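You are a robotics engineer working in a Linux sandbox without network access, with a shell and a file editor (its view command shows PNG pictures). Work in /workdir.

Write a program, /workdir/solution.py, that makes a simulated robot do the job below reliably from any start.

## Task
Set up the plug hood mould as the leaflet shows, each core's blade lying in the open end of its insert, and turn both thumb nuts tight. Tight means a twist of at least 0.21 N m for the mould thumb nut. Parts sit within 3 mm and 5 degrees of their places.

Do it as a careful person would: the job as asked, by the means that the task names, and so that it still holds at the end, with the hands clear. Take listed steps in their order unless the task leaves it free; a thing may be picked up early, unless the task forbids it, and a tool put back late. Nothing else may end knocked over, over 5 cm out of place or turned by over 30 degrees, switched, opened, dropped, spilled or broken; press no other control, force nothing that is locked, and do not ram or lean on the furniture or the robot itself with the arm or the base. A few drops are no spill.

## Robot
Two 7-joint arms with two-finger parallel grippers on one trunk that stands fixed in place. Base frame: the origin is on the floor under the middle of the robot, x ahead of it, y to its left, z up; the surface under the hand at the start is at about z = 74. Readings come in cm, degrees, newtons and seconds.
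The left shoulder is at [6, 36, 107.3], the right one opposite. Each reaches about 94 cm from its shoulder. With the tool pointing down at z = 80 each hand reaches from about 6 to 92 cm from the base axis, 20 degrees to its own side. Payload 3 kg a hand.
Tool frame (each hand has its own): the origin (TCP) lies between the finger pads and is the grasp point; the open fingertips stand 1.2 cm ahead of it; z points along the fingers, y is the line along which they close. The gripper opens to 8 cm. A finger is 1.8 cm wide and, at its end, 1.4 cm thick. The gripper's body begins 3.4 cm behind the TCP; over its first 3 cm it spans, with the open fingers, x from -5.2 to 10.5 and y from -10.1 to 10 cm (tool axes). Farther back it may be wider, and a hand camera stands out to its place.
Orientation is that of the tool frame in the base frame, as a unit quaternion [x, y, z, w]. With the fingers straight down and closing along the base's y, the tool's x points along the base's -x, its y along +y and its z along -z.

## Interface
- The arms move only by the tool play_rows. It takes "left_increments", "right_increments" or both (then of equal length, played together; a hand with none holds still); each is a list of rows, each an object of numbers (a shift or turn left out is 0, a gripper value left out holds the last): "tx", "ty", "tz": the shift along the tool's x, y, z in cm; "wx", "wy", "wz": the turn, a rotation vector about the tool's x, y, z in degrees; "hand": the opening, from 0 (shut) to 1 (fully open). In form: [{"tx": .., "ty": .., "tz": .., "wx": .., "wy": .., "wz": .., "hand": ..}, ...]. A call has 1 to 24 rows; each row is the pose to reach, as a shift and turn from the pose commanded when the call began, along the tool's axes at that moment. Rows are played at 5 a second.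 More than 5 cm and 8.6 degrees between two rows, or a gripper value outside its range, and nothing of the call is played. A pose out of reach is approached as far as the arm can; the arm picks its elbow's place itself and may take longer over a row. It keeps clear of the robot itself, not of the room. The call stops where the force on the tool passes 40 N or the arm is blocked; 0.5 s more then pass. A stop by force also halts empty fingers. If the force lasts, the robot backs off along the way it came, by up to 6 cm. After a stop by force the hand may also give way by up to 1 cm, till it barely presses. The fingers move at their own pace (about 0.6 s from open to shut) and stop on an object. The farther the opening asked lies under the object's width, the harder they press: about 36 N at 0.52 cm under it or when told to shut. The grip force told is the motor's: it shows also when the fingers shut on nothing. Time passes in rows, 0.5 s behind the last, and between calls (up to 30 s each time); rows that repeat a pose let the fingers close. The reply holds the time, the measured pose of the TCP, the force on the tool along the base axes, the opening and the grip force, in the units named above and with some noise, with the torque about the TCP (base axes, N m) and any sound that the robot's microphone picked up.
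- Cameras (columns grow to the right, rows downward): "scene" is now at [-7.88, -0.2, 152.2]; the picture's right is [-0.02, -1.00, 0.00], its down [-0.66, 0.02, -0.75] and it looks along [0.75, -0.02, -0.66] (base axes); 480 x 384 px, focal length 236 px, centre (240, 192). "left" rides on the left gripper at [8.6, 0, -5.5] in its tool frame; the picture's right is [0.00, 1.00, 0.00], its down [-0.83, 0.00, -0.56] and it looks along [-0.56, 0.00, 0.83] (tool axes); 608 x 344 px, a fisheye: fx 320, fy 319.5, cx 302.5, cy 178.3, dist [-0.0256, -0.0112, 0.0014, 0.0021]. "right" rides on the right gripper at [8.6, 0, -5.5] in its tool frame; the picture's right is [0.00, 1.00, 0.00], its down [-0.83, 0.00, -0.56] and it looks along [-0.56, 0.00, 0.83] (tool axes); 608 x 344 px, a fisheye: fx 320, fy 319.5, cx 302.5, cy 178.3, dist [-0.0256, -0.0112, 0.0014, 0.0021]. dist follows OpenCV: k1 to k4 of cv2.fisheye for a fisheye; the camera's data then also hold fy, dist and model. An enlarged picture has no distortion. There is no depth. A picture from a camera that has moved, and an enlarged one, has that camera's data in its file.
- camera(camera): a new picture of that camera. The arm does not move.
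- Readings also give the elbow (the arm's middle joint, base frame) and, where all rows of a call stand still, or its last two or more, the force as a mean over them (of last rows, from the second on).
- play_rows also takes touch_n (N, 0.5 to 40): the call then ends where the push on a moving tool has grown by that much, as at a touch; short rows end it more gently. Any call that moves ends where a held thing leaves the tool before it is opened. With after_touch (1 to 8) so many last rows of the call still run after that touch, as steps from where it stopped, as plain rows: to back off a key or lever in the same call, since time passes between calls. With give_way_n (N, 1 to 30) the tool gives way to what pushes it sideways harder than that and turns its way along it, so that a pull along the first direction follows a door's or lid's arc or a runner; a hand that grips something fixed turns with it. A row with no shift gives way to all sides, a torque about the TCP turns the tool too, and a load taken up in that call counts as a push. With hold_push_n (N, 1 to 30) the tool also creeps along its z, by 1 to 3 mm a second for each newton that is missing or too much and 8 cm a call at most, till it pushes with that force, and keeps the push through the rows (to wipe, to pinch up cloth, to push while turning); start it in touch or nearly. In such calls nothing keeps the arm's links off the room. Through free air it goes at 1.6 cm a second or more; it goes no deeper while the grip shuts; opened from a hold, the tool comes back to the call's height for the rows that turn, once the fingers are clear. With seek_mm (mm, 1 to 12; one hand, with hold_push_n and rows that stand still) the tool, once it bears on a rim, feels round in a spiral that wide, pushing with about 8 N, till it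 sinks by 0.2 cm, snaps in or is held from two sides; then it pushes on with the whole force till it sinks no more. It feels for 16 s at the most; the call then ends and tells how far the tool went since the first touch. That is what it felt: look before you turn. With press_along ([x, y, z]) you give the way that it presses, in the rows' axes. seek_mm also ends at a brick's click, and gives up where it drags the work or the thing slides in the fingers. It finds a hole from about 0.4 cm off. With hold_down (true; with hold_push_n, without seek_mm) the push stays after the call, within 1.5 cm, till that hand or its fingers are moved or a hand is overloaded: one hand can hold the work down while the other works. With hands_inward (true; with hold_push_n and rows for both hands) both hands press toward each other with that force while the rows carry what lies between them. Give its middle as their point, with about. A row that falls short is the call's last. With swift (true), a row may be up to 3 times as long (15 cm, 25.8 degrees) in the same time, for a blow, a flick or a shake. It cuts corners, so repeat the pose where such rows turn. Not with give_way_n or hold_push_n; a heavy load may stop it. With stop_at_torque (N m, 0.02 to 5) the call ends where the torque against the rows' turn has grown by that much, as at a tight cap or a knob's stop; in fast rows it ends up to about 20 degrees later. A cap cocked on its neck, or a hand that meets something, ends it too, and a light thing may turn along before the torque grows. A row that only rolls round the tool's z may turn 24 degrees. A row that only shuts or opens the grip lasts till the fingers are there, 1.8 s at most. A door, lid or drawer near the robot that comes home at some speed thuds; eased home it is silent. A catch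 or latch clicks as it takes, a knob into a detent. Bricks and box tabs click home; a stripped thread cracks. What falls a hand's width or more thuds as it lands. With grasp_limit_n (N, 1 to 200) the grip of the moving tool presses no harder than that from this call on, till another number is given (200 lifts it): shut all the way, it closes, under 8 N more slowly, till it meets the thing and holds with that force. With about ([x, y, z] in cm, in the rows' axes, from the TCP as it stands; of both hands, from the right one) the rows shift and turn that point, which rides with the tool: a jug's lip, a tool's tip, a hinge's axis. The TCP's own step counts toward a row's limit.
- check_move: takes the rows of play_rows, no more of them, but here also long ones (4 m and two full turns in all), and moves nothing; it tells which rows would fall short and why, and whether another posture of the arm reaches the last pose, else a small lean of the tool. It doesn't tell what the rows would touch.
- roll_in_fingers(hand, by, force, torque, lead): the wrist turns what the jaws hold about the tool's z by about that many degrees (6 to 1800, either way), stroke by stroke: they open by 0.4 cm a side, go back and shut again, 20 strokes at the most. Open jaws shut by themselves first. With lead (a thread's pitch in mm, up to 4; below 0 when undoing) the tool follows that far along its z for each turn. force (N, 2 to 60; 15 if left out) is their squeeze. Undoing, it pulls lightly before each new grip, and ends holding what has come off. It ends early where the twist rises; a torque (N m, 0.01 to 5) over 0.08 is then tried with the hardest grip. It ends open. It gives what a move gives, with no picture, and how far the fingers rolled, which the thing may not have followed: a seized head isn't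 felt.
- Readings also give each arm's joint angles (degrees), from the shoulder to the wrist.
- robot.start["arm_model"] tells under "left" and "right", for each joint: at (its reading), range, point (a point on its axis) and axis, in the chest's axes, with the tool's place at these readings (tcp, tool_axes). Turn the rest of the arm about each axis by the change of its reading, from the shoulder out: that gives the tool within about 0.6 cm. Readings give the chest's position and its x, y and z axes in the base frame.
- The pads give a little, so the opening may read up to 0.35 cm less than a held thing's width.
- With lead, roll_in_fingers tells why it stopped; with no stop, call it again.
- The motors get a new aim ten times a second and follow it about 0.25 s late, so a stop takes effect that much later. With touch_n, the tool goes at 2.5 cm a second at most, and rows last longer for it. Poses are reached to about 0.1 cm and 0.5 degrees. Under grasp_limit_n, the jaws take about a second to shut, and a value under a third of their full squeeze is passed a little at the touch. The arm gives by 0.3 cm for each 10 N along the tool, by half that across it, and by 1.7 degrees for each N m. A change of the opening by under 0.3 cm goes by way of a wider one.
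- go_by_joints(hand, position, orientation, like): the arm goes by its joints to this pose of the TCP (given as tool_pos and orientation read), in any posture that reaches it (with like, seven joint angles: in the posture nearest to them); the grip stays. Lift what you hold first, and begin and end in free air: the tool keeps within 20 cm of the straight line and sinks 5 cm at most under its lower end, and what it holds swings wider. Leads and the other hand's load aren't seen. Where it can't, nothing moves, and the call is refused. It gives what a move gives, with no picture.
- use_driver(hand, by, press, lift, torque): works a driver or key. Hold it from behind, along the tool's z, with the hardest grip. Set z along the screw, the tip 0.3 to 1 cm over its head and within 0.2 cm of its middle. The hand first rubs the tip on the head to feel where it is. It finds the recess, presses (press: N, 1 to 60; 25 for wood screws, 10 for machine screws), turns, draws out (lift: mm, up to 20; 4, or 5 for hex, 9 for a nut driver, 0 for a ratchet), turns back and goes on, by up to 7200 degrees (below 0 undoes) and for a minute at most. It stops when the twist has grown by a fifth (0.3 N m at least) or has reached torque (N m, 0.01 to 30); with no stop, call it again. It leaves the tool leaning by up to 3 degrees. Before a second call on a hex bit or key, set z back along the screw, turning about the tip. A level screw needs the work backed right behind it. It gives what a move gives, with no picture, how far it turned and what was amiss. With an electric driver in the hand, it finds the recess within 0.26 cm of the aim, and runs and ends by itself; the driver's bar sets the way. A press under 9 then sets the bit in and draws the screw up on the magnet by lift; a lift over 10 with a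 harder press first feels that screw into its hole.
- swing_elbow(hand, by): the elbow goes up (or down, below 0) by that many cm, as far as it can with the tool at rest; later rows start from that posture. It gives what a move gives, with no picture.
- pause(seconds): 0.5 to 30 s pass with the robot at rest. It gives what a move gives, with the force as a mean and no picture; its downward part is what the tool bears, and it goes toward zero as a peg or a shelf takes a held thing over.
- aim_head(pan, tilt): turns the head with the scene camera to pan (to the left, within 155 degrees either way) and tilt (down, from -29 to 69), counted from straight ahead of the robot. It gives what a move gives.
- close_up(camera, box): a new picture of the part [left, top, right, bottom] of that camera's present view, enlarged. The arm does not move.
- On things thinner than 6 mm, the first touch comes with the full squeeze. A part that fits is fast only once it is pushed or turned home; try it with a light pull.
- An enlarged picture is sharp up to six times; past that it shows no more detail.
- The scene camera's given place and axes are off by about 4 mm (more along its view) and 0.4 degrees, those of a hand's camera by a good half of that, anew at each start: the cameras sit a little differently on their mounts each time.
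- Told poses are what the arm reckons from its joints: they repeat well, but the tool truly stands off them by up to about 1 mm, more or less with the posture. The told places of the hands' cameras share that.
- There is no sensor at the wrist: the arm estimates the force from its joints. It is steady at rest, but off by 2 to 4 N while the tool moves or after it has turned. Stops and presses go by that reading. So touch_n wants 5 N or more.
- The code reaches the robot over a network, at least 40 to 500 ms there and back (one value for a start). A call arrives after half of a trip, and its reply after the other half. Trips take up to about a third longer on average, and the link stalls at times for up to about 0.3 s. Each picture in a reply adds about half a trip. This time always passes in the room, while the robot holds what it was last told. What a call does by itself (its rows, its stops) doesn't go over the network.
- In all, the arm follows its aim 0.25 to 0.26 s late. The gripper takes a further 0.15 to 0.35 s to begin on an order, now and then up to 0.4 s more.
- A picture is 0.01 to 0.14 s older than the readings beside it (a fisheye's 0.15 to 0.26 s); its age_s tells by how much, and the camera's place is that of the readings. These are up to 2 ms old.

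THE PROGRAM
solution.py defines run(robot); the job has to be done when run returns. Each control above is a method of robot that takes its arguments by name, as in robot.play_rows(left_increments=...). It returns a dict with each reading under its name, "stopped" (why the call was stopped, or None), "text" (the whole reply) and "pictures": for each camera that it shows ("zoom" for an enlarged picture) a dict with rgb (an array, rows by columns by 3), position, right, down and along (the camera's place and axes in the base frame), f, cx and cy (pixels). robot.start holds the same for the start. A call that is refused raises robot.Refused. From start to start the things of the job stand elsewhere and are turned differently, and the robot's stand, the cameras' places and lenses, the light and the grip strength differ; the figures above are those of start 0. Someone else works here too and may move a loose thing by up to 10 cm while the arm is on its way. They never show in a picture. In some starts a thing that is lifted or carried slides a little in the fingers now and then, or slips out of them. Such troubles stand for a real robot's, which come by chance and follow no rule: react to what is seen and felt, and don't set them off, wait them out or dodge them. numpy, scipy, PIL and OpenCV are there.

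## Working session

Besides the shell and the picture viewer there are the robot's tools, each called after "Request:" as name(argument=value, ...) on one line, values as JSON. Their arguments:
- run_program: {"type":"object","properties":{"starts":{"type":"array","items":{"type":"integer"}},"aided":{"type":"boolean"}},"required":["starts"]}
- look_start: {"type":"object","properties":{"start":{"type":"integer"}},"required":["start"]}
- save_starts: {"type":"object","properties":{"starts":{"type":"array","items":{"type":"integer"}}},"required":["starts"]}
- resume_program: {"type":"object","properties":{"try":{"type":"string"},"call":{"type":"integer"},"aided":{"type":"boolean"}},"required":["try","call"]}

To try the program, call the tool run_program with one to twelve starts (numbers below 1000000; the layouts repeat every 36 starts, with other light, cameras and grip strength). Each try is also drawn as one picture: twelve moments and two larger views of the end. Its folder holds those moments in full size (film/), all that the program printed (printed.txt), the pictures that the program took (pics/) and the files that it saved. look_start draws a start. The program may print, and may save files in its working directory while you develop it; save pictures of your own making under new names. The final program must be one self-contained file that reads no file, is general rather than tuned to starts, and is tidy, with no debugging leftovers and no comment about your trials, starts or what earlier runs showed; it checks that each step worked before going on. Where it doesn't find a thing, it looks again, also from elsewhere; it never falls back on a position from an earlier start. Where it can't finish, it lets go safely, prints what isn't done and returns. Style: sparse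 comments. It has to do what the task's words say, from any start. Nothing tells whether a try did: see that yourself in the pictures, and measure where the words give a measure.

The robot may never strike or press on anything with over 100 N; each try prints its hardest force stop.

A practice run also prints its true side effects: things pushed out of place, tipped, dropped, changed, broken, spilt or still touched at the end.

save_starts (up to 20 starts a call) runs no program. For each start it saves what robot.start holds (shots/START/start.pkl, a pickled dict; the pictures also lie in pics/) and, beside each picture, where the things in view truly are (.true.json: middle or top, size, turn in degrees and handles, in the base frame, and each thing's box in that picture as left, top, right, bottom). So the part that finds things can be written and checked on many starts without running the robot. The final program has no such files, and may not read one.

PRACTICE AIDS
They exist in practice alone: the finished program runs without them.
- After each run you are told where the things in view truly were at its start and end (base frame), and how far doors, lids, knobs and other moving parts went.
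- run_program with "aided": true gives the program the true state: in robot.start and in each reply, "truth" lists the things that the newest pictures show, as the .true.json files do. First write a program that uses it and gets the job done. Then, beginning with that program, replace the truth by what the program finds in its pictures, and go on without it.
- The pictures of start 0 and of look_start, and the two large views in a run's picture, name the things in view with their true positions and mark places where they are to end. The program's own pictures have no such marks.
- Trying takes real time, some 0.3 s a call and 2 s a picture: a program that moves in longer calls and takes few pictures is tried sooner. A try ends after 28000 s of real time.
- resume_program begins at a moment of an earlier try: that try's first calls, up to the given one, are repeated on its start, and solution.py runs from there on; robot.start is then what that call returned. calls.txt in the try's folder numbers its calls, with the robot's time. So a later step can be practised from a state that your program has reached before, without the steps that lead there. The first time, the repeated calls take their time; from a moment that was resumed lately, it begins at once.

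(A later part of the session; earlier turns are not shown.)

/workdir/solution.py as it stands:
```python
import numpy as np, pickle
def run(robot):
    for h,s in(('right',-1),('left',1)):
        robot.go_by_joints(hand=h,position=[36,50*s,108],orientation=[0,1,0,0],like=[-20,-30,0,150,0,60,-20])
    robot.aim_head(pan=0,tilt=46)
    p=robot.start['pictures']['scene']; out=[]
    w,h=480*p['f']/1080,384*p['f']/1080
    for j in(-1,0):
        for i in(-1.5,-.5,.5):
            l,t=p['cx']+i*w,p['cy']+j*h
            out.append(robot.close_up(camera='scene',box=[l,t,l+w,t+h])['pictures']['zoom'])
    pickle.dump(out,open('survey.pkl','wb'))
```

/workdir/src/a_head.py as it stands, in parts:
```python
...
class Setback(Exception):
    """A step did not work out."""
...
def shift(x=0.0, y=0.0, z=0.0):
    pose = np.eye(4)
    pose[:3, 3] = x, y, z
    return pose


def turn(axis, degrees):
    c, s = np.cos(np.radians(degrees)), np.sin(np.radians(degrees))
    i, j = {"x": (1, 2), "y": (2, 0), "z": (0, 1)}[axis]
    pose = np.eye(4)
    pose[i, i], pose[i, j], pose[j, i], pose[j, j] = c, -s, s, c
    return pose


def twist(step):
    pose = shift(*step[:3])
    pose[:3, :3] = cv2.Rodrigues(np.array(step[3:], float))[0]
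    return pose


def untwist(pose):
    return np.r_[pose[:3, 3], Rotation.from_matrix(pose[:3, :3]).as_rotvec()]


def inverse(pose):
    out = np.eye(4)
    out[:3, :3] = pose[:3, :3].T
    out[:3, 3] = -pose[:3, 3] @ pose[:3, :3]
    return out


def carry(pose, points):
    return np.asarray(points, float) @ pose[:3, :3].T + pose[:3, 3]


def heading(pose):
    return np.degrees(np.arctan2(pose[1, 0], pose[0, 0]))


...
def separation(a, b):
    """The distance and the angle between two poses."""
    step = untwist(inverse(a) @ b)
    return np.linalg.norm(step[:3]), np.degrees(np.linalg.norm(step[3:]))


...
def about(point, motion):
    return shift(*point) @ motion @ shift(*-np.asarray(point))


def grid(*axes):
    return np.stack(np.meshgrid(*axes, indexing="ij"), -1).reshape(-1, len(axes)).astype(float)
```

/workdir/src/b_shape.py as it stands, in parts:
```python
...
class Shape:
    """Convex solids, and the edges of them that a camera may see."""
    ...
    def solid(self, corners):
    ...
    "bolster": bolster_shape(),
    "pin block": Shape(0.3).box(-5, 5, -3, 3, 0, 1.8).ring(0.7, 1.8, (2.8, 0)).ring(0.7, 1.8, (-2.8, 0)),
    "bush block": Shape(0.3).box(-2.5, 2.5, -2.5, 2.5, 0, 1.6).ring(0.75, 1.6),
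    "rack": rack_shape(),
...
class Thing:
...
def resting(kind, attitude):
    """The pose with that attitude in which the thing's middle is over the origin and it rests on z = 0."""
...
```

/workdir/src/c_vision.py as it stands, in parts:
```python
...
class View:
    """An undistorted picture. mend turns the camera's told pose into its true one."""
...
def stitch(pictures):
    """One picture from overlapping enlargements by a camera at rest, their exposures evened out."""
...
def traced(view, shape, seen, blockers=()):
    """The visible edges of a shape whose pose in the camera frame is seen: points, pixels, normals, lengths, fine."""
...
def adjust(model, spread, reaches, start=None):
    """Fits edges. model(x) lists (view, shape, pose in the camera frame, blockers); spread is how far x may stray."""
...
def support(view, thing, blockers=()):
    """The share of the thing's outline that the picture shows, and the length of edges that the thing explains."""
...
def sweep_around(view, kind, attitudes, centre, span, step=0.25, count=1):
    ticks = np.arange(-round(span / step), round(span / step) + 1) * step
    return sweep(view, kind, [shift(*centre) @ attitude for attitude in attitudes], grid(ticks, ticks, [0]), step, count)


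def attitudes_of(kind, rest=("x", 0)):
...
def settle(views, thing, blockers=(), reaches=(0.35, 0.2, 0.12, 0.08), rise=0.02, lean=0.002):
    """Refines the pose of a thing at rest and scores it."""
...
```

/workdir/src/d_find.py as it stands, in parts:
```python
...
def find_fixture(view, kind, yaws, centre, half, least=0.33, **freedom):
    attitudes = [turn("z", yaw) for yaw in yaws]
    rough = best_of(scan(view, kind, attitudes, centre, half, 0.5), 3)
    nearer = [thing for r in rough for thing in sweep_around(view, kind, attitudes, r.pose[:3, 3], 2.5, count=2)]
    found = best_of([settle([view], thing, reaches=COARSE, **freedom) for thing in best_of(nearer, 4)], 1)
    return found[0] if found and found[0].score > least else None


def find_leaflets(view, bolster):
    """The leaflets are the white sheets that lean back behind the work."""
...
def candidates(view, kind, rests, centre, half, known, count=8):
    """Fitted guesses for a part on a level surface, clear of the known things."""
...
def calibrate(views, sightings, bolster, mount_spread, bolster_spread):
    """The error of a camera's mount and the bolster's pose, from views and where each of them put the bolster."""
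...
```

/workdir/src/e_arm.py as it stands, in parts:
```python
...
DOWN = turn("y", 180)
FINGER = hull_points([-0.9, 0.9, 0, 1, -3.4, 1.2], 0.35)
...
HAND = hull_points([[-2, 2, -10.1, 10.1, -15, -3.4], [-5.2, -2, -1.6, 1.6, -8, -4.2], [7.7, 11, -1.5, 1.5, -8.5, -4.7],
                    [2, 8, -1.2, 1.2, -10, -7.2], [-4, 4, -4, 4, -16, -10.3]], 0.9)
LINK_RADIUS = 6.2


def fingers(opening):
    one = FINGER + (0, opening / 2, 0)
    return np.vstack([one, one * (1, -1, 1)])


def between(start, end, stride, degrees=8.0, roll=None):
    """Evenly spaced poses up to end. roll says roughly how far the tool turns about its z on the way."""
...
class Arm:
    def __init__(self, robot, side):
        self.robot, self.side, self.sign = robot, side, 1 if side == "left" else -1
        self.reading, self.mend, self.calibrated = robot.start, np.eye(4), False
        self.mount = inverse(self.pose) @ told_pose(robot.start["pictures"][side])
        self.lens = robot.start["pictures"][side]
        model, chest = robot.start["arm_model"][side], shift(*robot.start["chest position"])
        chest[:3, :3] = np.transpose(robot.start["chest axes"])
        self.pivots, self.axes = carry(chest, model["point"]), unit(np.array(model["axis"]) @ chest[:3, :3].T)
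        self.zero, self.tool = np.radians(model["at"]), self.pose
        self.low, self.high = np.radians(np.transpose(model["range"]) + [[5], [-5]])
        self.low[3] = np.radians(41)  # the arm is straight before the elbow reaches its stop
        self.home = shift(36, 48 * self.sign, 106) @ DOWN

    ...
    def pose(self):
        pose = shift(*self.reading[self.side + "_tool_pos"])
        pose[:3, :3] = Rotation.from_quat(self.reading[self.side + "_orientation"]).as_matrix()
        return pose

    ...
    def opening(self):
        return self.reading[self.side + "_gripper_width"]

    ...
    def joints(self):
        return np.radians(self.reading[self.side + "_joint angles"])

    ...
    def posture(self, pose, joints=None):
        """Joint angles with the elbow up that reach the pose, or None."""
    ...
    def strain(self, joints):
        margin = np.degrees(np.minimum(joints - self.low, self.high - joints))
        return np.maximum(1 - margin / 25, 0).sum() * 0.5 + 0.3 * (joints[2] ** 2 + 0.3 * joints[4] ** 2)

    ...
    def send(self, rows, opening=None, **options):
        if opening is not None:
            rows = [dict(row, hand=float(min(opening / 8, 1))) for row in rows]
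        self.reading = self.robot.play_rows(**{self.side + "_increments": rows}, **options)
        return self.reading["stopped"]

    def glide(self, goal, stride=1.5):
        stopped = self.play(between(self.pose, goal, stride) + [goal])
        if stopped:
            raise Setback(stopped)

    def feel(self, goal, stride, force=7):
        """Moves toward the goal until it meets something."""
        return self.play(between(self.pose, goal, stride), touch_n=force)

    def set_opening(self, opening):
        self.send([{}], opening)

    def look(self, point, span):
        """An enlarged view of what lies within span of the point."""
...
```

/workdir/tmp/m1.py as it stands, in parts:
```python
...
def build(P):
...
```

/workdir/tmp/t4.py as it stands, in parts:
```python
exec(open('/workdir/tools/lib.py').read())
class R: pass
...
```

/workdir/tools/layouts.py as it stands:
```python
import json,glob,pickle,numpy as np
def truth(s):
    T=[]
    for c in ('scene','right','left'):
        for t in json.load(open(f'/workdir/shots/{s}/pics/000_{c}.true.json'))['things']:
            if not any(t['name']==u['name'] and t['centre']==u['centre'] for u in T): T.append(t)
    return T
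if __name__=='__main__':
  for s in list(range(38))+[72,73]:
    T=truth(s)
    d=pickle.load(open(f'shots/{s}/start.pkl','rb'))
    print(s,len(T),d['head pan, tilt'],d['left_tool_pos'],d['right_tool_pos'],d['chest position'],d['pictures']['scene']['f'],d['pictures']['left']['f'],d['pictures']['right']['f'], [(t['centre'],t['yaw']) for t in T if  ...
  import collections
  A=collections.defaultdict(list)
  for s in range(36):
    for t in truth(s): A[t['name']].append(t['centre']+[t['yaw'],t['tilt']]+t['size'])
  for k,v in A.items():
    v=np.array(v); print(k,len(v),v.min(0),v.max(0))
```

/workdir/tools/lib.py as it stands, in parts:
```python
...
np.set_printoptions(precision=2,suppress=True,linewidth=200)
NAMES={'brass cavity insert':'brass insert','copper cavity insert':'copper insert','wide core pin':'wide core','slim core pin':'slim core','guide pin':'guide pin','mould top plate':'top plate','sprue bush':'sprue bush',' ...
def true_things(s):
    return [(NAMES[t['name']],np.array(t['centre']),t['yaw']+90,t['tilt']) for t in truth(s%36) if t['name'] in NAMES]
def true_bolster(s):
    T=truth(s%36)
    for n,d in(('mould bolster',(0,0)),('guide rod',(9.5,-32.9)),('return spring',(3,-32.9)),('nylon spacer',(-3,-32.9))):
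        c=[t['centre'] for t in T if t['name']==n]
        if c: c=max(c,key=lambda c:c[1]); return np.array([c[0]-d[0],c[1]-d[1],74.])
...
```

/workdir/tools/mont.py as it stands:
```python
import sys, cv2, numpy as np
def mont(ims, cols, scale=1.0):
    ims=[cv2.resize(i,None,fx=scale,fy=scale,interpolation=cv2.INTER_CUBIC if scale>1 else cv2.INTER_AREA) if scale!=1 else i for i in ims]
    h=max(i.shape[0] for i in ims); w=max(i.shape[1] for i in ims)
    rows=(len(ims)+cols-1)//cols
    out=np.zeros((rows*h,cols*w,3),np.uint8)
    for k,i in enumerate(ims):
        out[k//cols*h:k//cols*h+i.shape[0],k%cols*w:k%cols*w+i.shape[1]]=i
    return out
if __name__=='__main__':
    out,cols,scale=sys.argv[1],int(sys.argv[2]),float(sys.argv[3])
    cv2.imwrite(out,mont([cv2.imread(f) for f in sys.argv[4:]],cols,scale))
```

```bash
cd /workdir && cat > src/f_plan.py <<'E'
# ---------------------------------------------------------------- planning

Seat = namedtuple("Seat", "kind pose depth")  # the pose on the bolster, and from how far above it the part is guided
Hold = namedtuple("Hold", "pose width cost slant")  # the tool in the part's frame, and its slant while it closes
Move = namedtuple("Move", "cost arm thing hold pick opening target release staging")

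SEATS = [Seat(kind, shift(x, side * y, z), depth) for kind, x, y, z, depth in [
    ("brass insert", ROW_X, POCKET_Y[1], FLOOR, 1.0),
    ("copper insert", ROW_X, POCKET_Y[0], FLOOR, 1.0),
    ("wide core", SOCKET_X, POCKET_Y[1], FLOOR, 1.0),
    ("slim core", SOCKET_X, POCKET_Y[0], FLOOR, 1.0),
    ("guide pin", ROW_X, PIN_Y, FLOOR, 1.0),
    ("top plate", ROW_X, 0, PLATE_TOP - 1.6, 3.4),
    ("sprue bush", ROW_X, 0, PLATE_TOP - 1.1, 1.1),
    ("thumb nut", ROW_X, STUD_Y, PLATE_TOP, STUD_TOP - PLATE_TOP)] for side in (-1, 1)[:PARTS[kind]]]

# For each kind: the axis on which the jaws close, the width there, where the pads' middle lies, and a cost.
INSERT_GRIPS = [("x", 4, (0, 0, 2.05), 0.1), ("x", 4, (0, 0, 2.3), 1), ("x", 4, (0, 0, 1.45), 0),
                ("y", 2.4, (0, 0, 2.05), 0.5), ("y", 2.4, (0, 0, 1.45), 0), ("y", 2.4, (0, 0, 0.55), 0.3),
                *[("x", 4, (0, y, z), 0.3) for y in (-0.3, 0.3) for z in (0.55, 1.45)]]
CORE_GRIPS = [("y", 1.6, (0, 0, 2.5), 0), ("y", 1.6, (0, 0, 2.95), 0.4), ("y", 1.6, (0.65, 0, 1.7), 0.6),
              ("x", 1.6, (0, 0, 3.3), 0.8), *[("x", 5.2, (1.8, y, 2), 0.5 + abs(y)) for y in (-0.6, 0, 0.6)]]
GRIPS = {"brass insert": INSERT_GRIPS, "copper insert": INSERT_GRIPS, "wide core": CORE_GRIPS, "slim core": CORE_GRIPS,
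         "guide pin": [("y", 1.2, (0, 0, 2.6), 0), ("y", 1.2, (0, 0, 3.1), 0), ("y", 1.2, (0, 0, 3.45), 0.4)],
         "top plate": [("x", 4.4, (0, 0, 1.55), 0)],
         "sprue bush": [("y", 2.8, (0, 0, 2.2), 0), ("y", 2.8, (0, 0, 2.55), 0.6), ("y", 2.8, (0, 0, 1.8), 0.1),
                        *[("y", 2.8, (x, 0, z), 0.4) for x in (-0.3, 0.3) for z in (1.0, 1.8)]],
         "thumb nut": [("y", 3, (0, 0, 1.7), 0), ("y", 3, (0, 0, 1.45), 0.1), ("y", 3, (0, 0, 0.15), 0.6)]}
PAD, HOVER = 0.33, 6.0
TIGHT, ROOMY = np.array([0.06, 0.45, 0.3]), np.array([0.6, 2.0, 3.0])  # room for the fingers, the hand and the arm


def holds_of(kind):
    holds = []
    slants = (0,) if kind in ROUND else (0, -15, 15, -25, 25)
    for (axis, width, point, cost), slant in itertools.product(GRIPS[kind], slants):
        for flip, pitch in itertools.product((0,) if kind in ROUND else (0, 180), range(0, 360, 10)):
            pose = shift(*point) @ turn("z", flip + 90 * (axis == "x")) @ turn("y", pitch) @ shift(z=-PAD)
            lean, price = about(UP * PAD, turn("x", slant)), cost + (2 + abs(slant) / 15 if slant else 0)
            # A narrow part squares itself to slanted pads; a wide one stays as it lies.
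            holds.append(Hold(pose, width, price, lean) if width < 2 else Hold(pose @ lean, width, price, np.eye(4)))
    return holds


def lean_of(tool):
    return np.degrees(np.arccos(np.clip(-tool[2, 2], -1, 1)))


def alike(kind, pose):
    """The poses in which the part looks the same and has a level y axis if it is round."""
    if kind not in ROUND:
        return [pose, pose @ turn("z", 180)] if kind == "top plate" else [pose]
    if abs(pose[2, 2]) > 0.98:
        return [pose @ turn("z", spin - heading(pose)) for spin in range(0, 360, 15)]
    return [pose @ turn("z", np.degrees(np.arctan2(pose[2, 1], pose[2, 0])) + spin) for spin in (0, 180)]


class Bench:
    """What is known to stand where, and the ways of the hands among it."""

    def __init__(self, arms):
        self.arms, self.active = arms, None
        self.level, self.bolster = BENCH_HEIGHT, None
        self.fixtures, self.loose, self.done = [], [], []
        self.holds = {kind: holds_of(kind) for kind in PARTS}

    @property
    def seated(self):
        return [Thing(seat.kind, self.bolster.pose @ seat.pose) for seat in self.done]

    @property
    def standing(self):
        return [self.bolster] + self.fixtures + self.seated

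    def gap(self, points, things, limit):
        for thing in things:
            limit = thing.gap(points, limit)
        return limit

    def room(self, tool, near, links, things, limits=ROOMY):
        hand = carry(tool, HAND)
        return np.array([self.gap(carry(tool, near), things, limits[0]),
                         self.gap(hand, things, min(limits[1], hand[:, 2].min() - self.level)),
                         self.gap(links, things, min(limits[2] + LINK_RADIUS, links[:, 2].min() - self.level)) - LINK_RADIUS])

    def effort(self, arm, tool, part, openings, others):
        """How awkward it is to have the fingers round the part there, and the best of the openings."""
        joints, best = arm.posture(tool), (np.inf, None)
        if joints is None:
            return best
        for rank, opening in enumerate(openings):
            tips = carry(tool, fingers(opening))
            if tips[:, 2].min() < self.level + 0.12 or part.gap(np.vstack([tips, carry(tool, HAND)]), 0.2) < 0.12:
                continue
            room = self.room(tool, fingers(opening), arm.links(joints), others)
            if (room > TIGHT).all():
                best = min(best, (arm.strain(joints) + 1.5 * ((1 - room / ROOMY) ** 2).sum() + 0.15 * rank, opening))
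            if room[0] >= ROOMY[0] or (room[1:] <= TIGHT[1:]).any():
                break
        return best

    def transfer(self, thing, targets, holds, staging, ceiling=np.inf):
        """The easiest move with one grip to any of the targets, if it costs less than ceiling."""
        others, options, best = self.standing + [t for t in self.loose if t is not thing], [], None
        starts = alike(thing.kind, thing.pose)
        for hold in holds:
            picks = [tool for tool in (pose @ hold.pose @ hold.slant for pose in starts)
                     if lean_of(tool) < 72 and abs(tool[2, 1]) < 0.45]
            ends = [pose for pose in targets if lean_of(pose @ hold.pose) < 72] if picks else []
            for arm in self.arms if ends else ():
                leans = np.array([min(map(lean_of, picks)), min(lean_of(pose @ hold.pose) for pose in ends)])
                cost = hold.cost + (leans / 60 + (leans / 50) ** 2).sum() + 0.3 * (arm is not self.active) + 2.5 * staging
                options.append((cost, arm, hold, picks, ends))
        for cost, arm, hold, picks, ends in sorted(options, key=lambda option: option[0]):
            if cost >= ceiling:
                break
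            ways = []
            for tool in picks:
                effort, opening = self.effort(arm, tool, thing, hold.width + np.array([2.2, 1.4, 0.8]), others)
                ways.append((cost + effort + separation(arm.pose, tool)[1] / 400, tool, opening))
            cost, pick, opening = min(ways, key=lambda way: way[0])
            for target in sorted(ends, key=lambda pose: separation(pick, pose @ hold.pose)[1]) if cost < ceiling else ():
                effort, release = self.effort(arm, target @ hold.pose, Thing(thing.kind, target),
                                              hold.width + np.array([1.2, 0.7, 0.4]), others)
                effort += separation(pick, target @ hold.pose)[1] / 600
                if cost + effort < ceiling:
                    ceiling = cost + effort
                    best = Move(ceiling, arm, thing, hold, pick, opening, target, release, staging)
        return best

    def free_poses(self, thing, rests):
        """Poses at a free spot in front of the bolster, or beside it."""
        others = self.standing + [t for t in self.loose if t is not thing]
        long = thing.kind == "top plate"
        outline = grid([0], np.linspace(-12, 12, 13) if long else [0], [1])
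        spots = carry(self.bolster.pose, grid(np.arange(-22, 5, 2), np.arange(-24, 25, 2), [0]))
        wish = 0.8 * carry(self.bolster.pose, (-18, 0, 0)) + 0.2 * thing.middle
        spot = max(spots, key=lambda at: 8 * self.gap(at + outline, others, 7) - np.linalg.norm(at - wish))
        yaws = (0, 180) if long else range(0, 360, 15) if thing.kind in ROUND or len(rests) > 1 else range(-105, 106, 15)
        return [shift(spot[0], spot[1], self.level) @ resting(thing.kind, turn("z", yaw) @ turn(*rest))
                for rest in rests for yaw in yaws]

    def plan(self, thing, seat):
        """A move to the seat or, where no grip suits both ends, to a free spot from which it goes better."""
        holds = self.holds[thing.kind]
        most = {"thumb nut": 1, "top plate": 11}.get(thing.kind, 62)
        square = [hold for hold in holds if lean_of(hold.pose) < most and abs(hold.pose[2, 1]) < 0.01 and hold.cost < 2]
        direct = self.transfer(thing, alike(thing.kind, self.bolster.pose @ seat.pose), square, False)
        if direct and direct.cost < 3:
            return direct
        move = self.transfer(thing, self.free_poses(thing, [("x", 0)]), holds, True, direct.cost if direct else np.inf)
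        if not move and not direct and thing.tilt > 100:
            sides = [("y", 90), ("y", -90)] if thing.kind in ROUND else [("x", 90), ("x", -90), ("y", -90)]
            move = self.transfer(thing, self.free_poses(thing, sides), holds, True)
        return move or direct

    def route(self, arm, goal, near):
        """Poses that take the tool to the goal, as low as clears everything. near: the fingers and their load."""
        start, end = arm.pose, arm.posture(goal)
        if end is None:
            raise Setback("a pose is out of reach")
        roll = -arm.sign * np.degrees(end[6] - arm.joints[6] + (end[4] * np.cos(end[5]) - arm.joints[4] * np.cos(arm.joints[5])))
        front = carry(self.bolster.pose, (-6, 8 * arm.sign, 12))
        best = np.inf, None
        for via in (None, start[:3, 3], goal[:3, 3], (start[:3, 3] + goal[:3, 3]) / 2, front):
            corners = [start, start.copy(), goal.copy(), goal]
            if via is not None:
                corners[1][:3, 3] = corners[2][:3, 3] = via
            poses = [start] + [pose for a, b, hint in zip(corners, corners[1:], (None, roll, None))
                               if not np.allclose(a, b) for pose in between(a, b, 2.5, 7, hint)]
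            best = min(best, self.lifted(arm, poses, near), key=lambda option: option[0])
            if best[0] < 12:
                break
        if best[1] is None:
            raise Setback("there is no clear way for the arm")
        return best[1]

    def lifted(self, arm, poses, near):
        """Raises the poses over what is in the way. Gives a cost and the raised path."""
        things, wish = self.standing + self.loose, np.array([1.5, 2.0, 2.0])
        joints, lifts, squeeze = arm.joints, [], 0
        for i, pose in enumerate(poses):
            joints = arm.posture(pose, joints)
            if joints is None:
                return np.inf, None
            links, tried = arm.links(joints), []
            least = max(self.level + 3 - carry(pose, near)[:, 2].min(), 0)
            for lift in least + np.array([0, 1, 2, 3, 4, 5.5, 7, 9, 12, 15, 18, 22]):
                room = self.room(shift(z=lift) @ pose, near, links + UP * lift, things, wish)
                if room.min() > (0.3 if 0 < i < len(poses) - 1 else 0):
                    tried.append((lift + 16 * (1 - room / wish).max() ** 2, lift))
                if tried and min(tried)[0] < lift + 1:
                    break
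            if not tried:
                return np.inf, None
            lifts.append(min(tried)[1])
            squeeze = max(squeeze, min(tried)[0] - lifts[-1])
        apart = np.abs(np.subtract.outer(np.arange(len(poses)), np.arange(len(poses))))
        lifts = np.maximum((np.array(lifts) - 0.7 * np.maximum(apart - 1, 0)).max(1), 0)
        path = [poses[0]] + [shift(z=lift) @ pose for lift, pose in zip(lifts, poses)] + [poses[-1]]
        return (lifts.max() + 2 * squeeze + len(poses) / 15,
                [pose for a, b in zip(path, path[1:]) for pose in between(a, b, 2.8)])


E
cat > src/g_job.py <<'E'
# ---------------------------------------------------------------- the job

LOOKALIKES = {"brass insert": "copper insert", "copper insert": "brass insert", "wide core": "slim core",
              "slim core": "wide core", "thumb nut": "sprue bush", "sprue bush": "thumb nut"}
UPRIGHT = [("x", 0)]


def flattened(thing, level):
    return Thing(thing.kind, shift(*thing.pose[:2, 3], level) @ turn("z", heading(thing.pose)), thing.score)


class Job(Bench):
    def __init__(self, robot):
        super().__init__([Arm(robot, "left"), Arm(robot, "right")])
        self.robot, self.head_mend = robot, np.eye(4)
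        self.load = None  # the held part, posed in the tool's frame

    # ---- moving

    def travel(self, arm, goal, opening=None):
        if self.active not in (None, arm):
            self.park()
        self.active = arm
        near = np.vstack([fingers(arm.opening)[::3], fingers(opening or arm.opening)[1::3]])
        if self.load:
            near = np.vstack([near, carry(self.load.pose, np.vstack([self.load.shape.corners, self.load.shape.points]))])
        stopped = arm.play(self.route(arm, goal, near) + [goal] * 2, opening)
        distance, angle = separation(arm.pose, goal)
        if stopped or distance > 1 or angle > 5:
            raise Setback(stopped or "the arm fell short")

    def park(self):
        if self.active:
            self.travel(self.active, self.active.home)
            self.active = None

    # ---- finding

    def overview(self):
        lens = self.robot.start["pictures"]["scene"]
        size = np.array(lens["rgb"].shape[1::-1]) * lens["f"] / 1060
        middles = grid([0, -0.95, 0.95], [-0.46, 0.47]) * size + (lens["cx"], lens["cy"])
        return stitch([self.robot.close_up(camera="scene", box=np.r_[at - size / 2, at + size / 2].tolist())["pictures"]["zoom"]
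                       for at in middles])

    def begin(self):
        for arm in self.arms:
            arm.play(between(arm.pose, arm.home, 4))
        self.robot.aim_head(pan=0, tilt=46)
        picture = self.overview()
        view, ahead = View(picture), np.array([66, 0, self.level])
        sighting = (find_fixture(view, "bolster", range(-30, 31, 2), ahead, (24, 36), rise=0.5)
                    or find_fixture(view, "bolster", range(0, 360, 2), ahead, (36, 60), rise=0.5))
        if not sighting:
            raise Setback("the bolster is not in sight")
        self.bolster = flattened(sighting, self.level)
        self.map_fixtures(view)
        self.loose = []
        levels = [self.calibrate_hand(arm) for arm in self.arms[::-1]]
        self.level = np.mean(levels)
        self.bolster = flattened(self.bolster, self.level)
        self.head_mend, _ = calibrate([view], [sighting], self.bolster, [0.4, 0.4, 0.6] + [0.007] * 3, [0.03] * 3 + [1e-3] * 3)
        self.survey(picture)

    def calibrate_hand(self, arm):
        """Learns how the hand's camera truly sits by looking at the bolster from all round. Gives the bench's height."""
        views, sightings = [], []
        for yaw, pitch, distance in ((-50, 0, 19), (0, 0, 18), (60, -15, 21), (120, 25, 17)):
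            attitude = turn("z", -arm.sign * yaw) @ DOWN @ turn("y", pitch)
            middle = carry(self.bolster.pose, (0, 2 * arm.sign, SLAB_TOP))
            self.travel(arm, shift(*middle - carry(attitude @ arm.mount, UP * distance)) @ attitude, 8)
            view = arm.look(middle, 14)
            sighting = find_fixture(view, "bolster", heading(self.bolster.pose) + np.arange(-2, 3), self.bolster.pose[:3, 3],
                                    (2.5, 2.5), rise=0.3, lean=0.005)
            if sighting:
                views.append(view)
                sightings.append(sighting)
                self.bolster = flattened(sighting, self.level)
        if len(views) < 3:
            raise Setback(f"the {arm.side} hand's camera does not make out the bolster")
        arm.mend, bolster = calibrate(views, sightings, self.bolster, [0.25] * 3 + [0.005] * 3, [1, 1, 0.07, 1e-3, 1e-3, 0.05])
        self.bolster = flattened(bolster, self.level)
        return bolster.pose[2, 3]

    def map_fixtures(self, view):
        centre, yaws = carry(self.bolster.pose, (8, -5, 0)), heading(self.bolster.pose) + np.arange(-9, 10, 3)
        found = [find_fixture(view, kind, yaws, centre, (24, 48)) for kind in ("pin block", "bush block", "rack")]
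        self.fixtures = find_leaflets(view, self.bolster) + [thing for thing in found if thing]

    def survey(self, picture):
        view = View(picture, self.head_mend)
        self.map_fixtures(view)
        wanted = Counter(PARTS) - Counter(seat.kind for seat in self.done)
        centre, found = carry(self.bolster.pose, (-2, 0, 0)), []
        for kind in wanted:
            rests = RESTS[kind][:2] if kind in ("guide pin", "sprue bush") else UPRIGHT
            found += candidates(view, kind, rests, centre, (36, 42), self.standing)
        self.loose = choose(found, wanted, view.eye)

    def jaws(self, arm):
        return [Thing("finger", arm.pose @ turn("z", side) @ shift(y=arm.opening / 2)) for side in (0, 180)]

    def inspect(self, arm, thing):
        """Takes a close look at a loose part and notes how it lies."""
        self.loose.remove(thing)
        view = arm.look(thing.middle, min(thing.shape.radius + 2.5, 11))
        centre, blockers = np.r_[thing.middle[:2], self.level], self.standing + self.loose + self.jaws(arm)
        found = [settle([view], guess, blockers, rise=0.05)
                 for kind in {thing.kind, LOOKALIKES.get(thing.kind, thing.kind)} for rest in RESTS.get(kind, UPRIGHT)
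                 for guess in sweep_around(view, kind, attitudes_of(kind, rest), centre, 1.5, 0.15)]
        found += [settle([view], Thing(t.kind, about(t.middle, turn("z", 180)) @ t.pose), blockers, rise=0.05)
                  for t in found if "insert" in t.kind]
        best = choose(found, PARTS, view.eye)[:1]
        self.loose += best
        if not best or best[0].kind != thing.kind:
            raise Setback(f"the {thing.kind} is not where it was seen")
        return best[0]

    # ---- handling

    def approach(self, seat):
        """Brings a hand over a part for the seat. Gives the move to make with it."""
        things = [thing for thing in self.loose if thing.kind == seat.kind]
        for looks in range(5):
            moves = [move for move in (self.plan(thing, seat) for thing in things) if move]
            if not moves:
                raise Setback(f"no {seat.kind} is within reach" if things else f"no {seat.kind} is in sight")
            move = min(moves, key=lambda m: m.cost)
            distance, angle = separation(move.arm.pose, shift(z=HOVER) @ move.pick)
            if looks and distance < 1.5 and angle < 17:
                return move
            self.travel(move.arm, shift(z=HOVER) @ move.pick, max(move.opening, 5))
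            things = [self.inspect(move.arm, move.thing)]
        raise Setback(f"the {seat.kind} looks different each time")

    def pick(self, move):
        arm, thing = move.arm, move.thing
        arm.play(between(arm.pose, shift(z=HOVER - 1) @ move.pick, 1) + [shift(z=HOVER - 1) @ move.pick] * 3, move.opening)
        if arm.feel(move.pick, 0.5, 9) and separation(arm.pose, move.pick)[0] > 0.3:
            raise Setback(f"the fingers met something on the way to the {thing.kind}")
        arm.glide(move.pick)
        arm.set_opening(0)
        if not -0.45 < arm.opening - move.hold.width < 0.25:
            raise Setback(f"the jaws did not close on the {thing.kind}")
        self.loose.remove(thing)
        off = untwist(inverse(arm.pose) @ move.pick) * (1, 0, 1, 0, 1, 0)
        self.load = Thing(thing.kind, twist(off) @ inverse(move.hold.pose))
        arm.glide(shift(z=3) @ arm.pose, 1)

    def let_go(self, arm, opening):
        arm.set_opening(opening)
        self.load = None
        arm.glide(shift(z=HOVER) @ arm.pose, 0.8)

    def set_down(self, move):
        arm, goal = move.arm, move.target @ inverse(self.load.pose)
        self.travel(arm, shift(z=1) @ goal)
        arm.feel(shift(z=-0.1) @ goal, 0.15)
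        self.loose.append(Thing(move.thing.kind, move.target))
        self.let_go(arm, move.release)

    def aim(self, arm, seat):
        """Looks at the held part and its seat together. Gives the pose of the bolster as this hand sees it."""
        tool, load, jaws = arm.pose, self.load, self.jaws(arm)
        view = arm.look(carry(tool @ load.pose, (0, 0, 0.3)), 7)
        base = self.seated[[s.kind for s in self.done].index("top plate")] if seat.kind == "sprue bush" else self.bolster
        spot, held = carry(self.bolster.pose @ seat.pose, UP * seat.depth), Thing(load.kind, tool @ load.pose)
        others = [thing for thing in [self.bolster] + self.seated if thing.kind != base.kind] + jaws

        def model(x):
            back = inverse(view.pose)
            return [(view, base.shape, back @ about(spot, twist(x[:6])) @ base.pose, others + [held]),
                    (view, load.shape, back @ tool @ about(UP * PAD, twist(x[6:])) @ load.pose, others + [base])]

        x = adjust(model, [0.2, 0.2, 0.08, 0.003, 0.003, 0.01, 0.15, 0.08, 0.1, 0.01, 0.03, 0.01], (0.35, 0.25, 0.15, 0.1, 0.07))
        self.load = Thing(load.kind, about(UP * PAD, twist(x[6:])) @ load.pose)
        self.load.score = support(view, Thing(load.kind, tool @ self.load.pose), others + [base])[0]
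        note("aim", x * np.tile([1, 1, 1, 57.3, 57.3, 57.3], 2), self.load.score, view=view,
             things=[Thing(load.kind, tool @ self.load.pose), Thing(base.kind, about(spot, twist(x[:6])) @ base.pose)])
        return about(spot, twist(x[:6] * (1, 1, 1, 0, 0, 1))) @ self.bolster.pose

    def insert(self, move, seat):
        arm, place = move.arm, inverse(self.bolster.pose) @ move.target
        self.travel(arm, shift(z=seat.depth + 0.9) @ move.target @ inverse(self.load.pose))
        for _ in range(4):
            bolster = self.aim(arm, seat)
            goal = bolster @ place @ inverse(self.load.pose)
            arm.glide(shift(z=seat.depth + 0.3) @ goal, 0.4)
            arm.feel(shift(z=-0.2) @ goal, 0.12)
            short = arm.pose[2, 3] - goal[2, 3]
            note("short", short, arm.pose[:3, 3] - goal[:3, 3])
            if short < {"top plate": 0.8, "thumb nut": 2.6}.get(seat.kind, 0.3):
                return
            arm.glide(shift(z=seat.depth + 0.5) @ goal, 0.5)
        raise Setback(f"the {seat.kind} does not go in")

    def screw(self, arm):
        for _ in range(8):
            arm.reading = self.robot.roll_in_fingers(hand=arm.side, by=1800, force=15, torque=0.3, lead=1.25)
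            note(arm.reading["text"])
            if arm.reading["stopped"]:
                return

    def install(self, seat):
        for _ in range(4):
            move = self.approach(seat)
            self.pick(move)
            if move.staging:
                self.set_down(move)
                continue
            self.insert(move, seat)
            if seat.kind == "thumb nut":
                self.screw(move.arm)
            self.let_go(move.arm, move.release)
            self.done.append(seat)
            return


def run(robot):
    job = Job(robot)
    job.begin()
    for seat in SEATS:
        job.install(seat)
    job.park()


E
cat > src/z_dev.py <<'E'
# ================================================================ development only
import pickle, time, os, traceback
np.set_printoptions(precision=2, suppress=True, linewidth=220)
_S = dict(call=0, n=0, log=[], job=None)


def _fmt(a):
    if isinstance(a, Thing):
        return "%s%s h%.0f t%.0f s%.2f e%.1f" % (a.kind, np.round(a.middle, 2), heading(a.pose), a.tilt, a.score, a.evidence)
    if isinstance(a, Move):
        return "Move(%s c%.2f w%.1f hc%.1f open%.1f/%.1f pick y%.0f l%.0f end y%.0f l%.0f%s)" % (
            a.arm.side, a.cost, a.hold.width, a.hold.cost, a.opening, a.release, heading(a.pick @ DOWN), lean_of(a.pick),
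            heading(a.target @ a.hold.pose @ DOWN), lean_of(a.target @ a.hold.pose), " STAGE" if a.staging else "")
    if isinstance(a, Seat):
        return "%s@%.1f" % (a.kind, a.pose[1, 3])
    if isinstance(a, Arm):
        return a.side
    if isinstance(a, (float, np.floating)):
        return "%.3f" % a
    if isinstance(a, (list, tuple)):
        return "[" + "; ".join(map(_fmt, a)) + "]"
    if isinstance(a, np.ndarray) and a.shape == (4, 4):
        return str(untwist(a) * [1, 1, 1, 57.3, 57.3, 57.3])
    return "{..}" if isinstance(a, (dict, View)) else str(a)


def note(*args, view=None, things=()):
    tag = ""
    if view is not None:
        im = (255 * (np.clip(view.rgb[:, :, ::-1], 0, 255) / 255.) ** .7).astype(np.uint8).copy()
        for i, t in enumerate(things):
            for u in np.round(traced(view, t.shape, inverse(view.pose) @ t.pose)[1]).astype(int):
                im[u[1]:u[1] + 1 + (view.size[0] < 700), u[0]:u[0] + 1 + (view.size[0] < 700)] = (0, 255, 0) if i == 0 or len(things) > 3 else (0, 0, 255)
        _S["n"] += 1
        tag = "v%03d_%03d_%s.jpg" % (_S["call"], _S["n"], args[0])
        cv2.putText(im, tag[:-4], (4, 20), 0, .7, (0, 255, 255), 2)
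        cv2.imwrite(tag, im)
    print("#%d" % _S["call"], *map(_fmt, args), tag, flush=True)


def _trace(cls, name):
    f = getattr(cls, name)

    def g(self, *a, **k):
        t0 = time.process_time()
        try:
            r = f(self, *a, **k)
        except Setback as e:
            note("!!", name, *a, "SETBACK:", e)
            raise
        note(name, *a, "->", r, "(%.1fs)" % (time.process_time() - t0))
        return r
    setattr(cls, name, g)


for _n in "plan inspect calibrate_hand install pick insert confirm recover".split():
    if hasattr(Job, _n):
        _trace(Job, _n)
_install = Job.install


def _install_saved(self, seat):
    pickle.dump(dict(mend=[a.mend for a in self.arms], head=self.head_mend, level=self.level, bolster=self.bolster.pose,
                     fixtures=[(t.kind, t.pose) for t in self.fixtures], loose=[(t.kind, t.pose, t.score) for t in self.loose],
                     done=len(self.done), active=self.active and self.active.side), open("state_%03d.pkl" % _S["call"], "wb"))
    note("=====", seat)
    return _install(self, seat)


Job.install = _install_saved
_choose = choose
_look = Arm.look


def _look_kept(self, *a, **k):
    _S["view"] = _look(self, *a, **k)
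    return _S["view"]


Arm.look = _look_kept


def choose(found, wanted, eye, *a, **k):
    r = _choose(found, wanted, eye, *a, **k)
    if "view" in _S and np.allclose(eye, _S["view"].eye):
        note("look", sorted(found, key=lambda t: -t.evidence * t.score)[:3], view=_S["view"], things=r[:1])
    else:
        note("found", r)
    return r


class _Spy:
    def __init__(self, robot):
        self._r, self.start, self.Refused = robot, robot.start, robot.Refused

    def __getattr__(self, name):
        def call(**k):
            _S["call"] += 1
            r = getattr(self._r, name)(**k)
            _S["log"].append((name, k, {a: b for a, b in r.items() if a != "pictures"},
                              {c: {a: b for a, b in p.items() if a != "rgb"} for c, p in (r.get("pictures") or {}).items()}))
            side = k.get("hand") or next((s for s in ("left", "right") if s + "_increments" in k), None)
            if side and side + "_tool_pos" in r:
                rows = k.get(side + "_increments", [{}])
                print("   .%d %s %s n%d %s t%.0f" % (_S["call"], name[:4], side[0], len(rows), {a: b for a, b in k.items() if "incr" not in a and a != "hand"} or "", r["time_s"]),
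                      r[side + "_tool_pos"], "F", r[side + "_contact_force"], "w", r[side + "_gripper_width"], r[side + "_gripper_force"],
                      "q", np.round(r[side + "_joint angles"]).astype(int).tolist(), r["stopped"] or "", flush=True)
            return r
        return call


_run = run


def run(robot):
    if RESUME:
        def begin(self):
            st = pickle.loads(RESUME)
            for a, m in zip(self.arms, st["mend"]):
                a.mend = m
            self.head_mend, self.level, self.bolster = st["head"], st["level"], Thing("bolster", st["bolster"])
            self.fixtures, self.loose = [Thing(*t) for t in st["fixtures"]], [Thing(*t) for t in st["loose"]]
            self.done, self.active = SEATS[:st["done"]], next((a for a in self.arms if a.side == st["active"]), None)
        Job.begin = begin
        _S["call"] = RESUME_CALL
    t0 = time.time()
    try:
        _run(_Spy(robot))
    except Exception:
        print(traceback.format_exc())
    print("END calls", _S["call"], "cpu %.0f real %.0f" % (time.process_time(), time.time() - t0))
    pickle.dump((robot.start, _S["log"]), open("log.pkl", "wb"))
E
cat > tools/build.sh <<'E'
#!/bin/bash
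# build.sh            -> clean solution.py (note(...) statements stripped)
# build.sh dev [state.pkl]  -> with logging; optional saved state to resume from
cd /workdir && python3 - "$@" <<'P'
import sys,glob,ast,re
src=''.join(open(f).read() for f in sorted(glob.glob('src/[a-y]_*.py')))
if len(sys.argv)>1:
    st=sys.argv[2] if len(sys.argv)>2 else None
    src+='RESUME=%r\nRESUME_CALL=%d\n'%(open(st,'rb').read() if st else None,int(re.findall(r'state_(\d+)',st)[0]) if st else 0)+open('src/z_dev.py').read()
else:
    drop=set()
    for n in ast.walk(ast.parse(src)):
        if isinstance(n,ast.Expr) and isinstance(n.value,ast.Call) and getattr(n.value.func,'id','')=='note': drop|=set(range(n.lineno,n.end_lineno+1))
    src='\n'.join(l for i,l in enumerate(src.split('\n'),1) if i not in drop).rstrip()+'\n'
compile(src,'solution.py','exec'); open('solution.py','w').write(src); print(len(src.split('\n')),'lines')
P
E
chmod +x tools/build.sh
python3 - <<'E'
p='/workdir/src/e_arm.py'; s=open(p).read()
s=s.replace('LINK_RADIUS = 6.2\n','LINK_RADIUS = 6.2\nSHAPES["finger"] = Shape().solid(FINGER[FINGER[:, 2] > -0.6]).solid(FINGER[FINGER[:, 2] < -0.4])\n')
open(p,'w').write(s)
p='/workdir/src/g_job.py'; s=open(p).read()
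s=s.replace("for seat in SEATS:\n        job.install","for seat in SEATS[len(job.done):]:\n        job.install")
open(p,'w').write(s)
E
cat >> tools/lib.py <<'E'
def note(*a,**k): pass
exec(open('/workdir/src/z_dev.py').read().split('def note(')[0])
class FakeRobot:
    Refused=RuntimeError
    def __init__(s,n): s.start=pickle.load(open(f'/workdir/shots/{n}/start.pkl','rb'))
def true_job(s):
    j=Job(FakeRobot(s)); B=true_bolster(s); j.bolster=Thing('bolster',shift(*B))
    j.fixtures=[Thing(k,shift(*B+(x,y,0))) for k,x,y in(('leaflet',25,0),('leaflet',25.2,-58.7),('pin block',15,19.7),('bush block',14.5,-19.7),('rack',7,-35.7))]
    for k,c,yaw,tilt in true_things(s):
        j.loose.append(Thing(k,shift(c[0],c[1],74)@resting(k,turn('z',yaw)@turn('y',90 if tilt>45 else 0))))
    return j
E
cat > tmp/plan_all.py <<'E'
exec(open('/workdir/tools/lib.py').read())
def put(arm,pose,opening=None):
    q=arm.posture(pose); arm.reading=dict(arm.reading); r=arm.reading
    r[arm.side+'_tool_pos']=pose[:3,3]; r[arm.side+'_orientation']=Rotation.from_matrix(pose[:3,:3]).as_quat()
    if q is not None: r[arm.side+'_joint angles']=np.degrees(q)
    if opening: r[arm.side+'_gripper_width']=opening
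def play(arm,poses,opening=None,**k):
    Z.append(max(p[2,3] for p in poses)-max(poses[0][2,3],poses[-1][2,3])); put(arm,poses[-1],opening)
Arm.play=play
for s in eval(sys.argv[1]):
    j=true_job(s); t0=time.time(); out=[]
    for a in j.arms: put(a,a.home)
    for seat in SEATS:
        for n in range(4):
            ms=[(j.plan(t,seat),t) for t in j.loose if t.kind==seat.kind]
            if not any(m for m,t in ms):
                print(s,'NO PLAN',_fmt(ms[0][1])); j.loose.remove(ms[0][1]); break
            m=min([m for m,t in ms if m],key=lambda m:m.cost); Z=[]; err=''
            try: j.travel(m.arm,shift(z=HOVER)@m.pick,5)
            except Setback as e: err+=' TO PICK: %s'%e
            put(m.arm,shift(z=3)@m.pick,m.hold.width); j.active=m.arm; j.loose.remove(m.thing); j.load=Thing(seat.kind,inverse(m.hold.pose))
            try: j.travel(m.arm,shift(z=1 if m.staging else seat.depth+.9)@m.target@m.hold.pose)
            except Setback as e: err+=' TO SEAT: %s'%e
            j.load=None; put(m.arm,shift(z=HOVER)@m.target@m.hold.pose,m.release)
            if len(sys.argv)>2 or m.cost>2.5 or err or max(Z+[0])>9: print(s,_fmt(m.thing)[:-11],_fmt(m),np.round(Z),err)
            if not m.staging: break
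            j.loose.append(Thing(seat.kind,m.target))
        j.done.append(seat)
    print(s,'time %.0f'%(time.time()-t0),flush=True)
E
OMP_NUM_THREADS=1 python3 tmp/plan_all.py [0] v
```

```text
0 brass insert[52.1 13.1 75. ] h-113 t0 Move(right c1.38 w4.0 hc0.1 open6.2/5.2 pick y-23 l0 end y90 l0) [0. 1.] 
0 brass insert[68.3 19.2 75. ] h2 t0 Move(left c1.36 w4.0 hc0.1 open6.2/5.2 pick y-88 l0 end y-90 l0) [0. 0. 4.] 
0 copper insert[50.4  5.  75. ] h10 t0 Move(left c0.89 w4.0 hc0.1 open6.2/5.2 pick y-80 l0 end y-90 l0) [0. 1.] 
0 copper insert[57.6  7.9 75. ] h-5 t0 Move(left c1.23 w4.0 hc0.1 open6.2/5.2 pick y-95 l0 end y-90 l0) [0. 2.] 
0 wide core[58.8 -2.1 75.6] h93 t0 Move(left c0.38 w1.6 hc0.0 open3.0/2.8 pick y-87 l0 end y180 l0) [0. 1.] 
0 wide core[ 86.9 -12.5  75.6] h70 t0 Move(right c3.53 w1.6 hc0.4 open3.8/2.8 pick y70 l30 end y0 l30) [0. 0. 3.] 
0 slim core[ 55.2 -19.5  75.6] h-19 t0 Move(right c0.83 w1.6 hc0.0 open3.8/2.0 pick y-19 l0 end y0 l0) [0. 3.] 
0 slim core[54.9 -3.3 75.6] h-93 t0 Move(right c1.08 w1.6 hc0.8 open3.8/2.8 pick y-3 l0 end y90 l0) [0. 1.] 
0 guide pin[87.6  8.6 76.1] h59 t0 Move(left c3.02 w1.2 hc0.0 open3.4/2.4 pick y165 l30 end y90 l30) [0. 0. 3.] 
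0 guide pin[93.6 23.3 76.1] h6 t0 Move(left c4.46 w1.2 hc0.0 open2.6/2.4 pick y180 l40 end y-90 l40) [0. 4.] 
0 top plate[77.5 -3.6 74.8] h2 t0 Move(right c2.32 w4.4 hc0.0 open5.8/5.6 pick y92 l0 end y90 l0) [0. 0. 2.] 
0 sprue bush[54.7  -9.6  75.22] h-84 t0 Move(right c0.61 w2.8 hc0.0 open5.0/4.0 pick y75 l0 end y75 l0) [0. 1.] 
0 thumb nut[ 62.3  -20.6   74.78] h25 t0 Move(right c0.00 w3.0 hc0.0 open5.2/4.2 pick y75 l0 end y75 l0) [0. 1.] 
0 thumb nut[85.   31.1  74.78] h-81 t0 Move(left c0.92 w3.0 hc0.0 open5.2/4.2 pick y-0 l0 end y-45 l0) [0. 0. 1.] 
0 time 13
```

```bash
cd /workdir && export OMP_NUM_THREADS=1; (python3 tmp/plan_all.py "range(1,36)" > tmp/plan.txt 2>&1 &) ; tools/build.sh dev
```

```text
1368 lines
```

Request:
run_program(starts=[2])

```text
start 2: the program ran to its end; ended at 145 s after 61 calls; force stops 0; side effects: none; picture: runs/009_start2/film.png
truly, at the start (base frame, cm): brass cavity insert middle [69.2, 14.6, 75.0], turned -75.0 degrees; wide core pin middle [49.3, 2.6, 75.6], turned 159.0 degrees; copper cavity insert middle [62.0, 16.7, 75.0], turned -85.0 degrees; slim core pin middle [83.1, -22.7, 75.6], turned -35.0 degrees; copper cavity insert middle [55.5, 5.2, 75.0], turned -88.0 degrees; slim core pin middle [46.6, -13.5, 75.6], turned -127.0 degrees; brass cavity insert middle [68.5, 6.9, 75.0], turned -72.0 degrees; wide core pin middle [47.2, -24.1, 75.6], turned -169.0 degrees; guide pin middle [79.3, 15.4, 76.1], turned 105.0 degrees; guide pin middle [81.8, -7.7, 76.1], turned 152.0 degrees; mould top plate middle [74.3, -10.5, 74.8], turned -99.0 degrees; sprue bush middle [67.8, -27.7, 75.2], turned 67.0 degrees; mould thumb nut middle [84.0, -2.1, 74.8], turned 73.0 degrees; mould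 thumb nut middle [51.5, -31.7, 74.8], turned 149.0 degrees; guide rod middle [72.5, -43.9, 84.2], turned -90.0 degrees; press iron middle [80.0, -46.7, 87.8], turned -90.0 degrees
truly, at the end (base frame, cm): brass cavity insert middle [64.3, -5.6, 76.4], turned -90.0 degrees; wide core pin middle [49.3, 2.6, 75.6], turned 159.0 degrees; copper cavity insert middle [62.0, 16.7, 75.0], turned -85.0 degrees; slim core pin middle [83.1, -22.7, 75.6], turned -35.0 degrees; copper cavity insert middle [55.5, 5.2, 75.0], turned -88.0 degrees; slim core pin middle [46.6, -13.5, 75.6], turned -127.0 degrees; brass cavity insert middle [64.3, -16.4, 76.4], turned -89.0 degrees; wide core pin middle [47.2, -24.1, 75.6], turned -169.0 degrees; guide pin middle [79.3, 15.4, 76.1], turned 105.0 degrees; guide pin middle [81.8, -7.7, 76.1], turned 152.0 degrees; mould top plate middle [74.3, -10.5, 74.8], turned -99.0 degrees; sprue bush middle [67.8, -27.7, 75.2], turned 67.0 degrees; mould thumb nut middle [84.0, -2.1, 74.8], turned 73.0 degrees; mould thumb nut middle [51.5, -31.7, 74.8], turned 149.0 degrees; mould bolster middle [63.0, -11.0, 77.6], turned -90.0 degrees; guide pin block middle [78.0, 8.7, 74.9], turned -90.0 degrees
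pick Move(left c0.96 w4.0 hc0.1 open6.2/5.2 pick y-75 l0 end y-90 l0) -> None (0.0s) 
   .56 play l n14  t136 [64.4, -5.58, 79.65] F [-0.6, 0.6, -1.7] w 3.98 27.8 q [22, 52, 17, 83, -18, 48, -45] 
#57 aim [-0.02  0.03 -0.03  0.04 -0.08  0.04  0.17  0.03 -0.15  0.27 -6.03 -0.42] 0.630 v057_004_aim.jpg
   .58 play l n4  t138 [64.31, -5.73, 78.94] F [-0.6, 1.9, -2.9] w 3.98 28.4 q [26, 54, 14, 79, -21, 53, -42] 
   .59 play l n14 {'touch_n': 7} t141 [64.33, -5.77, 77.76] F [0.2, -1.2, 0.9] w 3.98 27.9 q [27, 55, 13, 78, -21, 52, -42] stopped in row 14 (left hand): the force on the tool changed by as much as was asked; the commanded pose now lies on the row's line, as far along as the tool got
#59 short 0.226 [ 0.01 -0.01  0.23] 
#59 insert Move(left c0.96 w4.0 hc0.1 open6.2/5.2 pick y-75 l0 end y-90 l0) brass insert@5.4 -> None (0.1s) 
   .60 play l n1  t142 [64.34, -5.77, 77.76] F [0.5, -0.9, 0.9] w 5.18 0.1 q [26, 56, 14, 78, -21, 53, -43] 
   .61 play l n9  t145 [64.34, -5.78, 83.77] F [0.5, -1.9, -0.1] w 5.18 0.1 q [26, 49, 15, 80, -19, 57, -44] 
#61 install brass insert@5.4 -> None (1.2s) 
#61 ===== copper insert@-1.8 
#61 plan copper insert[55.55  5.2  74.98] h-178 t0 s0.64 e10.5 copper insert@-1.8 -> Move(right c2.68 w4.0 hc0.1 open4.8/5.2 pick y92 l0 end y-90 l0) (1.3s) 
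#61 plan copper insert[62.12 16.63 74.98] h-175 t0 s0.58 e7.4 copper insert@-1.8 -> Move(left c2.08 w4.0 hc0.1 open6.2/5.2 pick y95 l0 end y-90 l0) (0.8s) 
#61 !! install copper insert@-1.8 SETBACK: there is no clear way for the arm 
Traceback (most recent call last):
  File "solution.py", line 1363, in run
    _run(_Spy(robot))
    ~~~~^^^^^^^^^^^^^
  File "solution.py", line 1230, in run
    job.install(seat)
    ~~~~~~~~~~~^^^^^^
  File "solution.py", line 1302, in _install_saved
    return _install(self, seat)
  File "solution.py", line 1282, in g
    r = f(self, *a, **k)
  File "solution.py", line 1213, in install
    move = self.approach(seat)
  File "solution.py", line 1139, in approach
    self.travel(move.arm, shift(z=HOVER) @ move.pick, max(move.opening, 5))
    ~~~~~~~~~~~^^^^^^^^^^^^^^^^^^^^^^^^^^^^^^^^^^^^^^^^^^^^^^^^^^^^^^^^^^^^
  File "solution.py", line 1034, in travel
    stopped = arm.play(self.route(arm, goal, near) + [goal] * 2, opening)
                       ~~~~~~~~~~^^^^^^^^^^^^^^^^^
  File "solution.py", line 978, in route
    raise Setback("there is no clear way for the arm")
<run_path>.Setback: there is no clear way for the arm

END calls 61 cpu 20 real 167
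```

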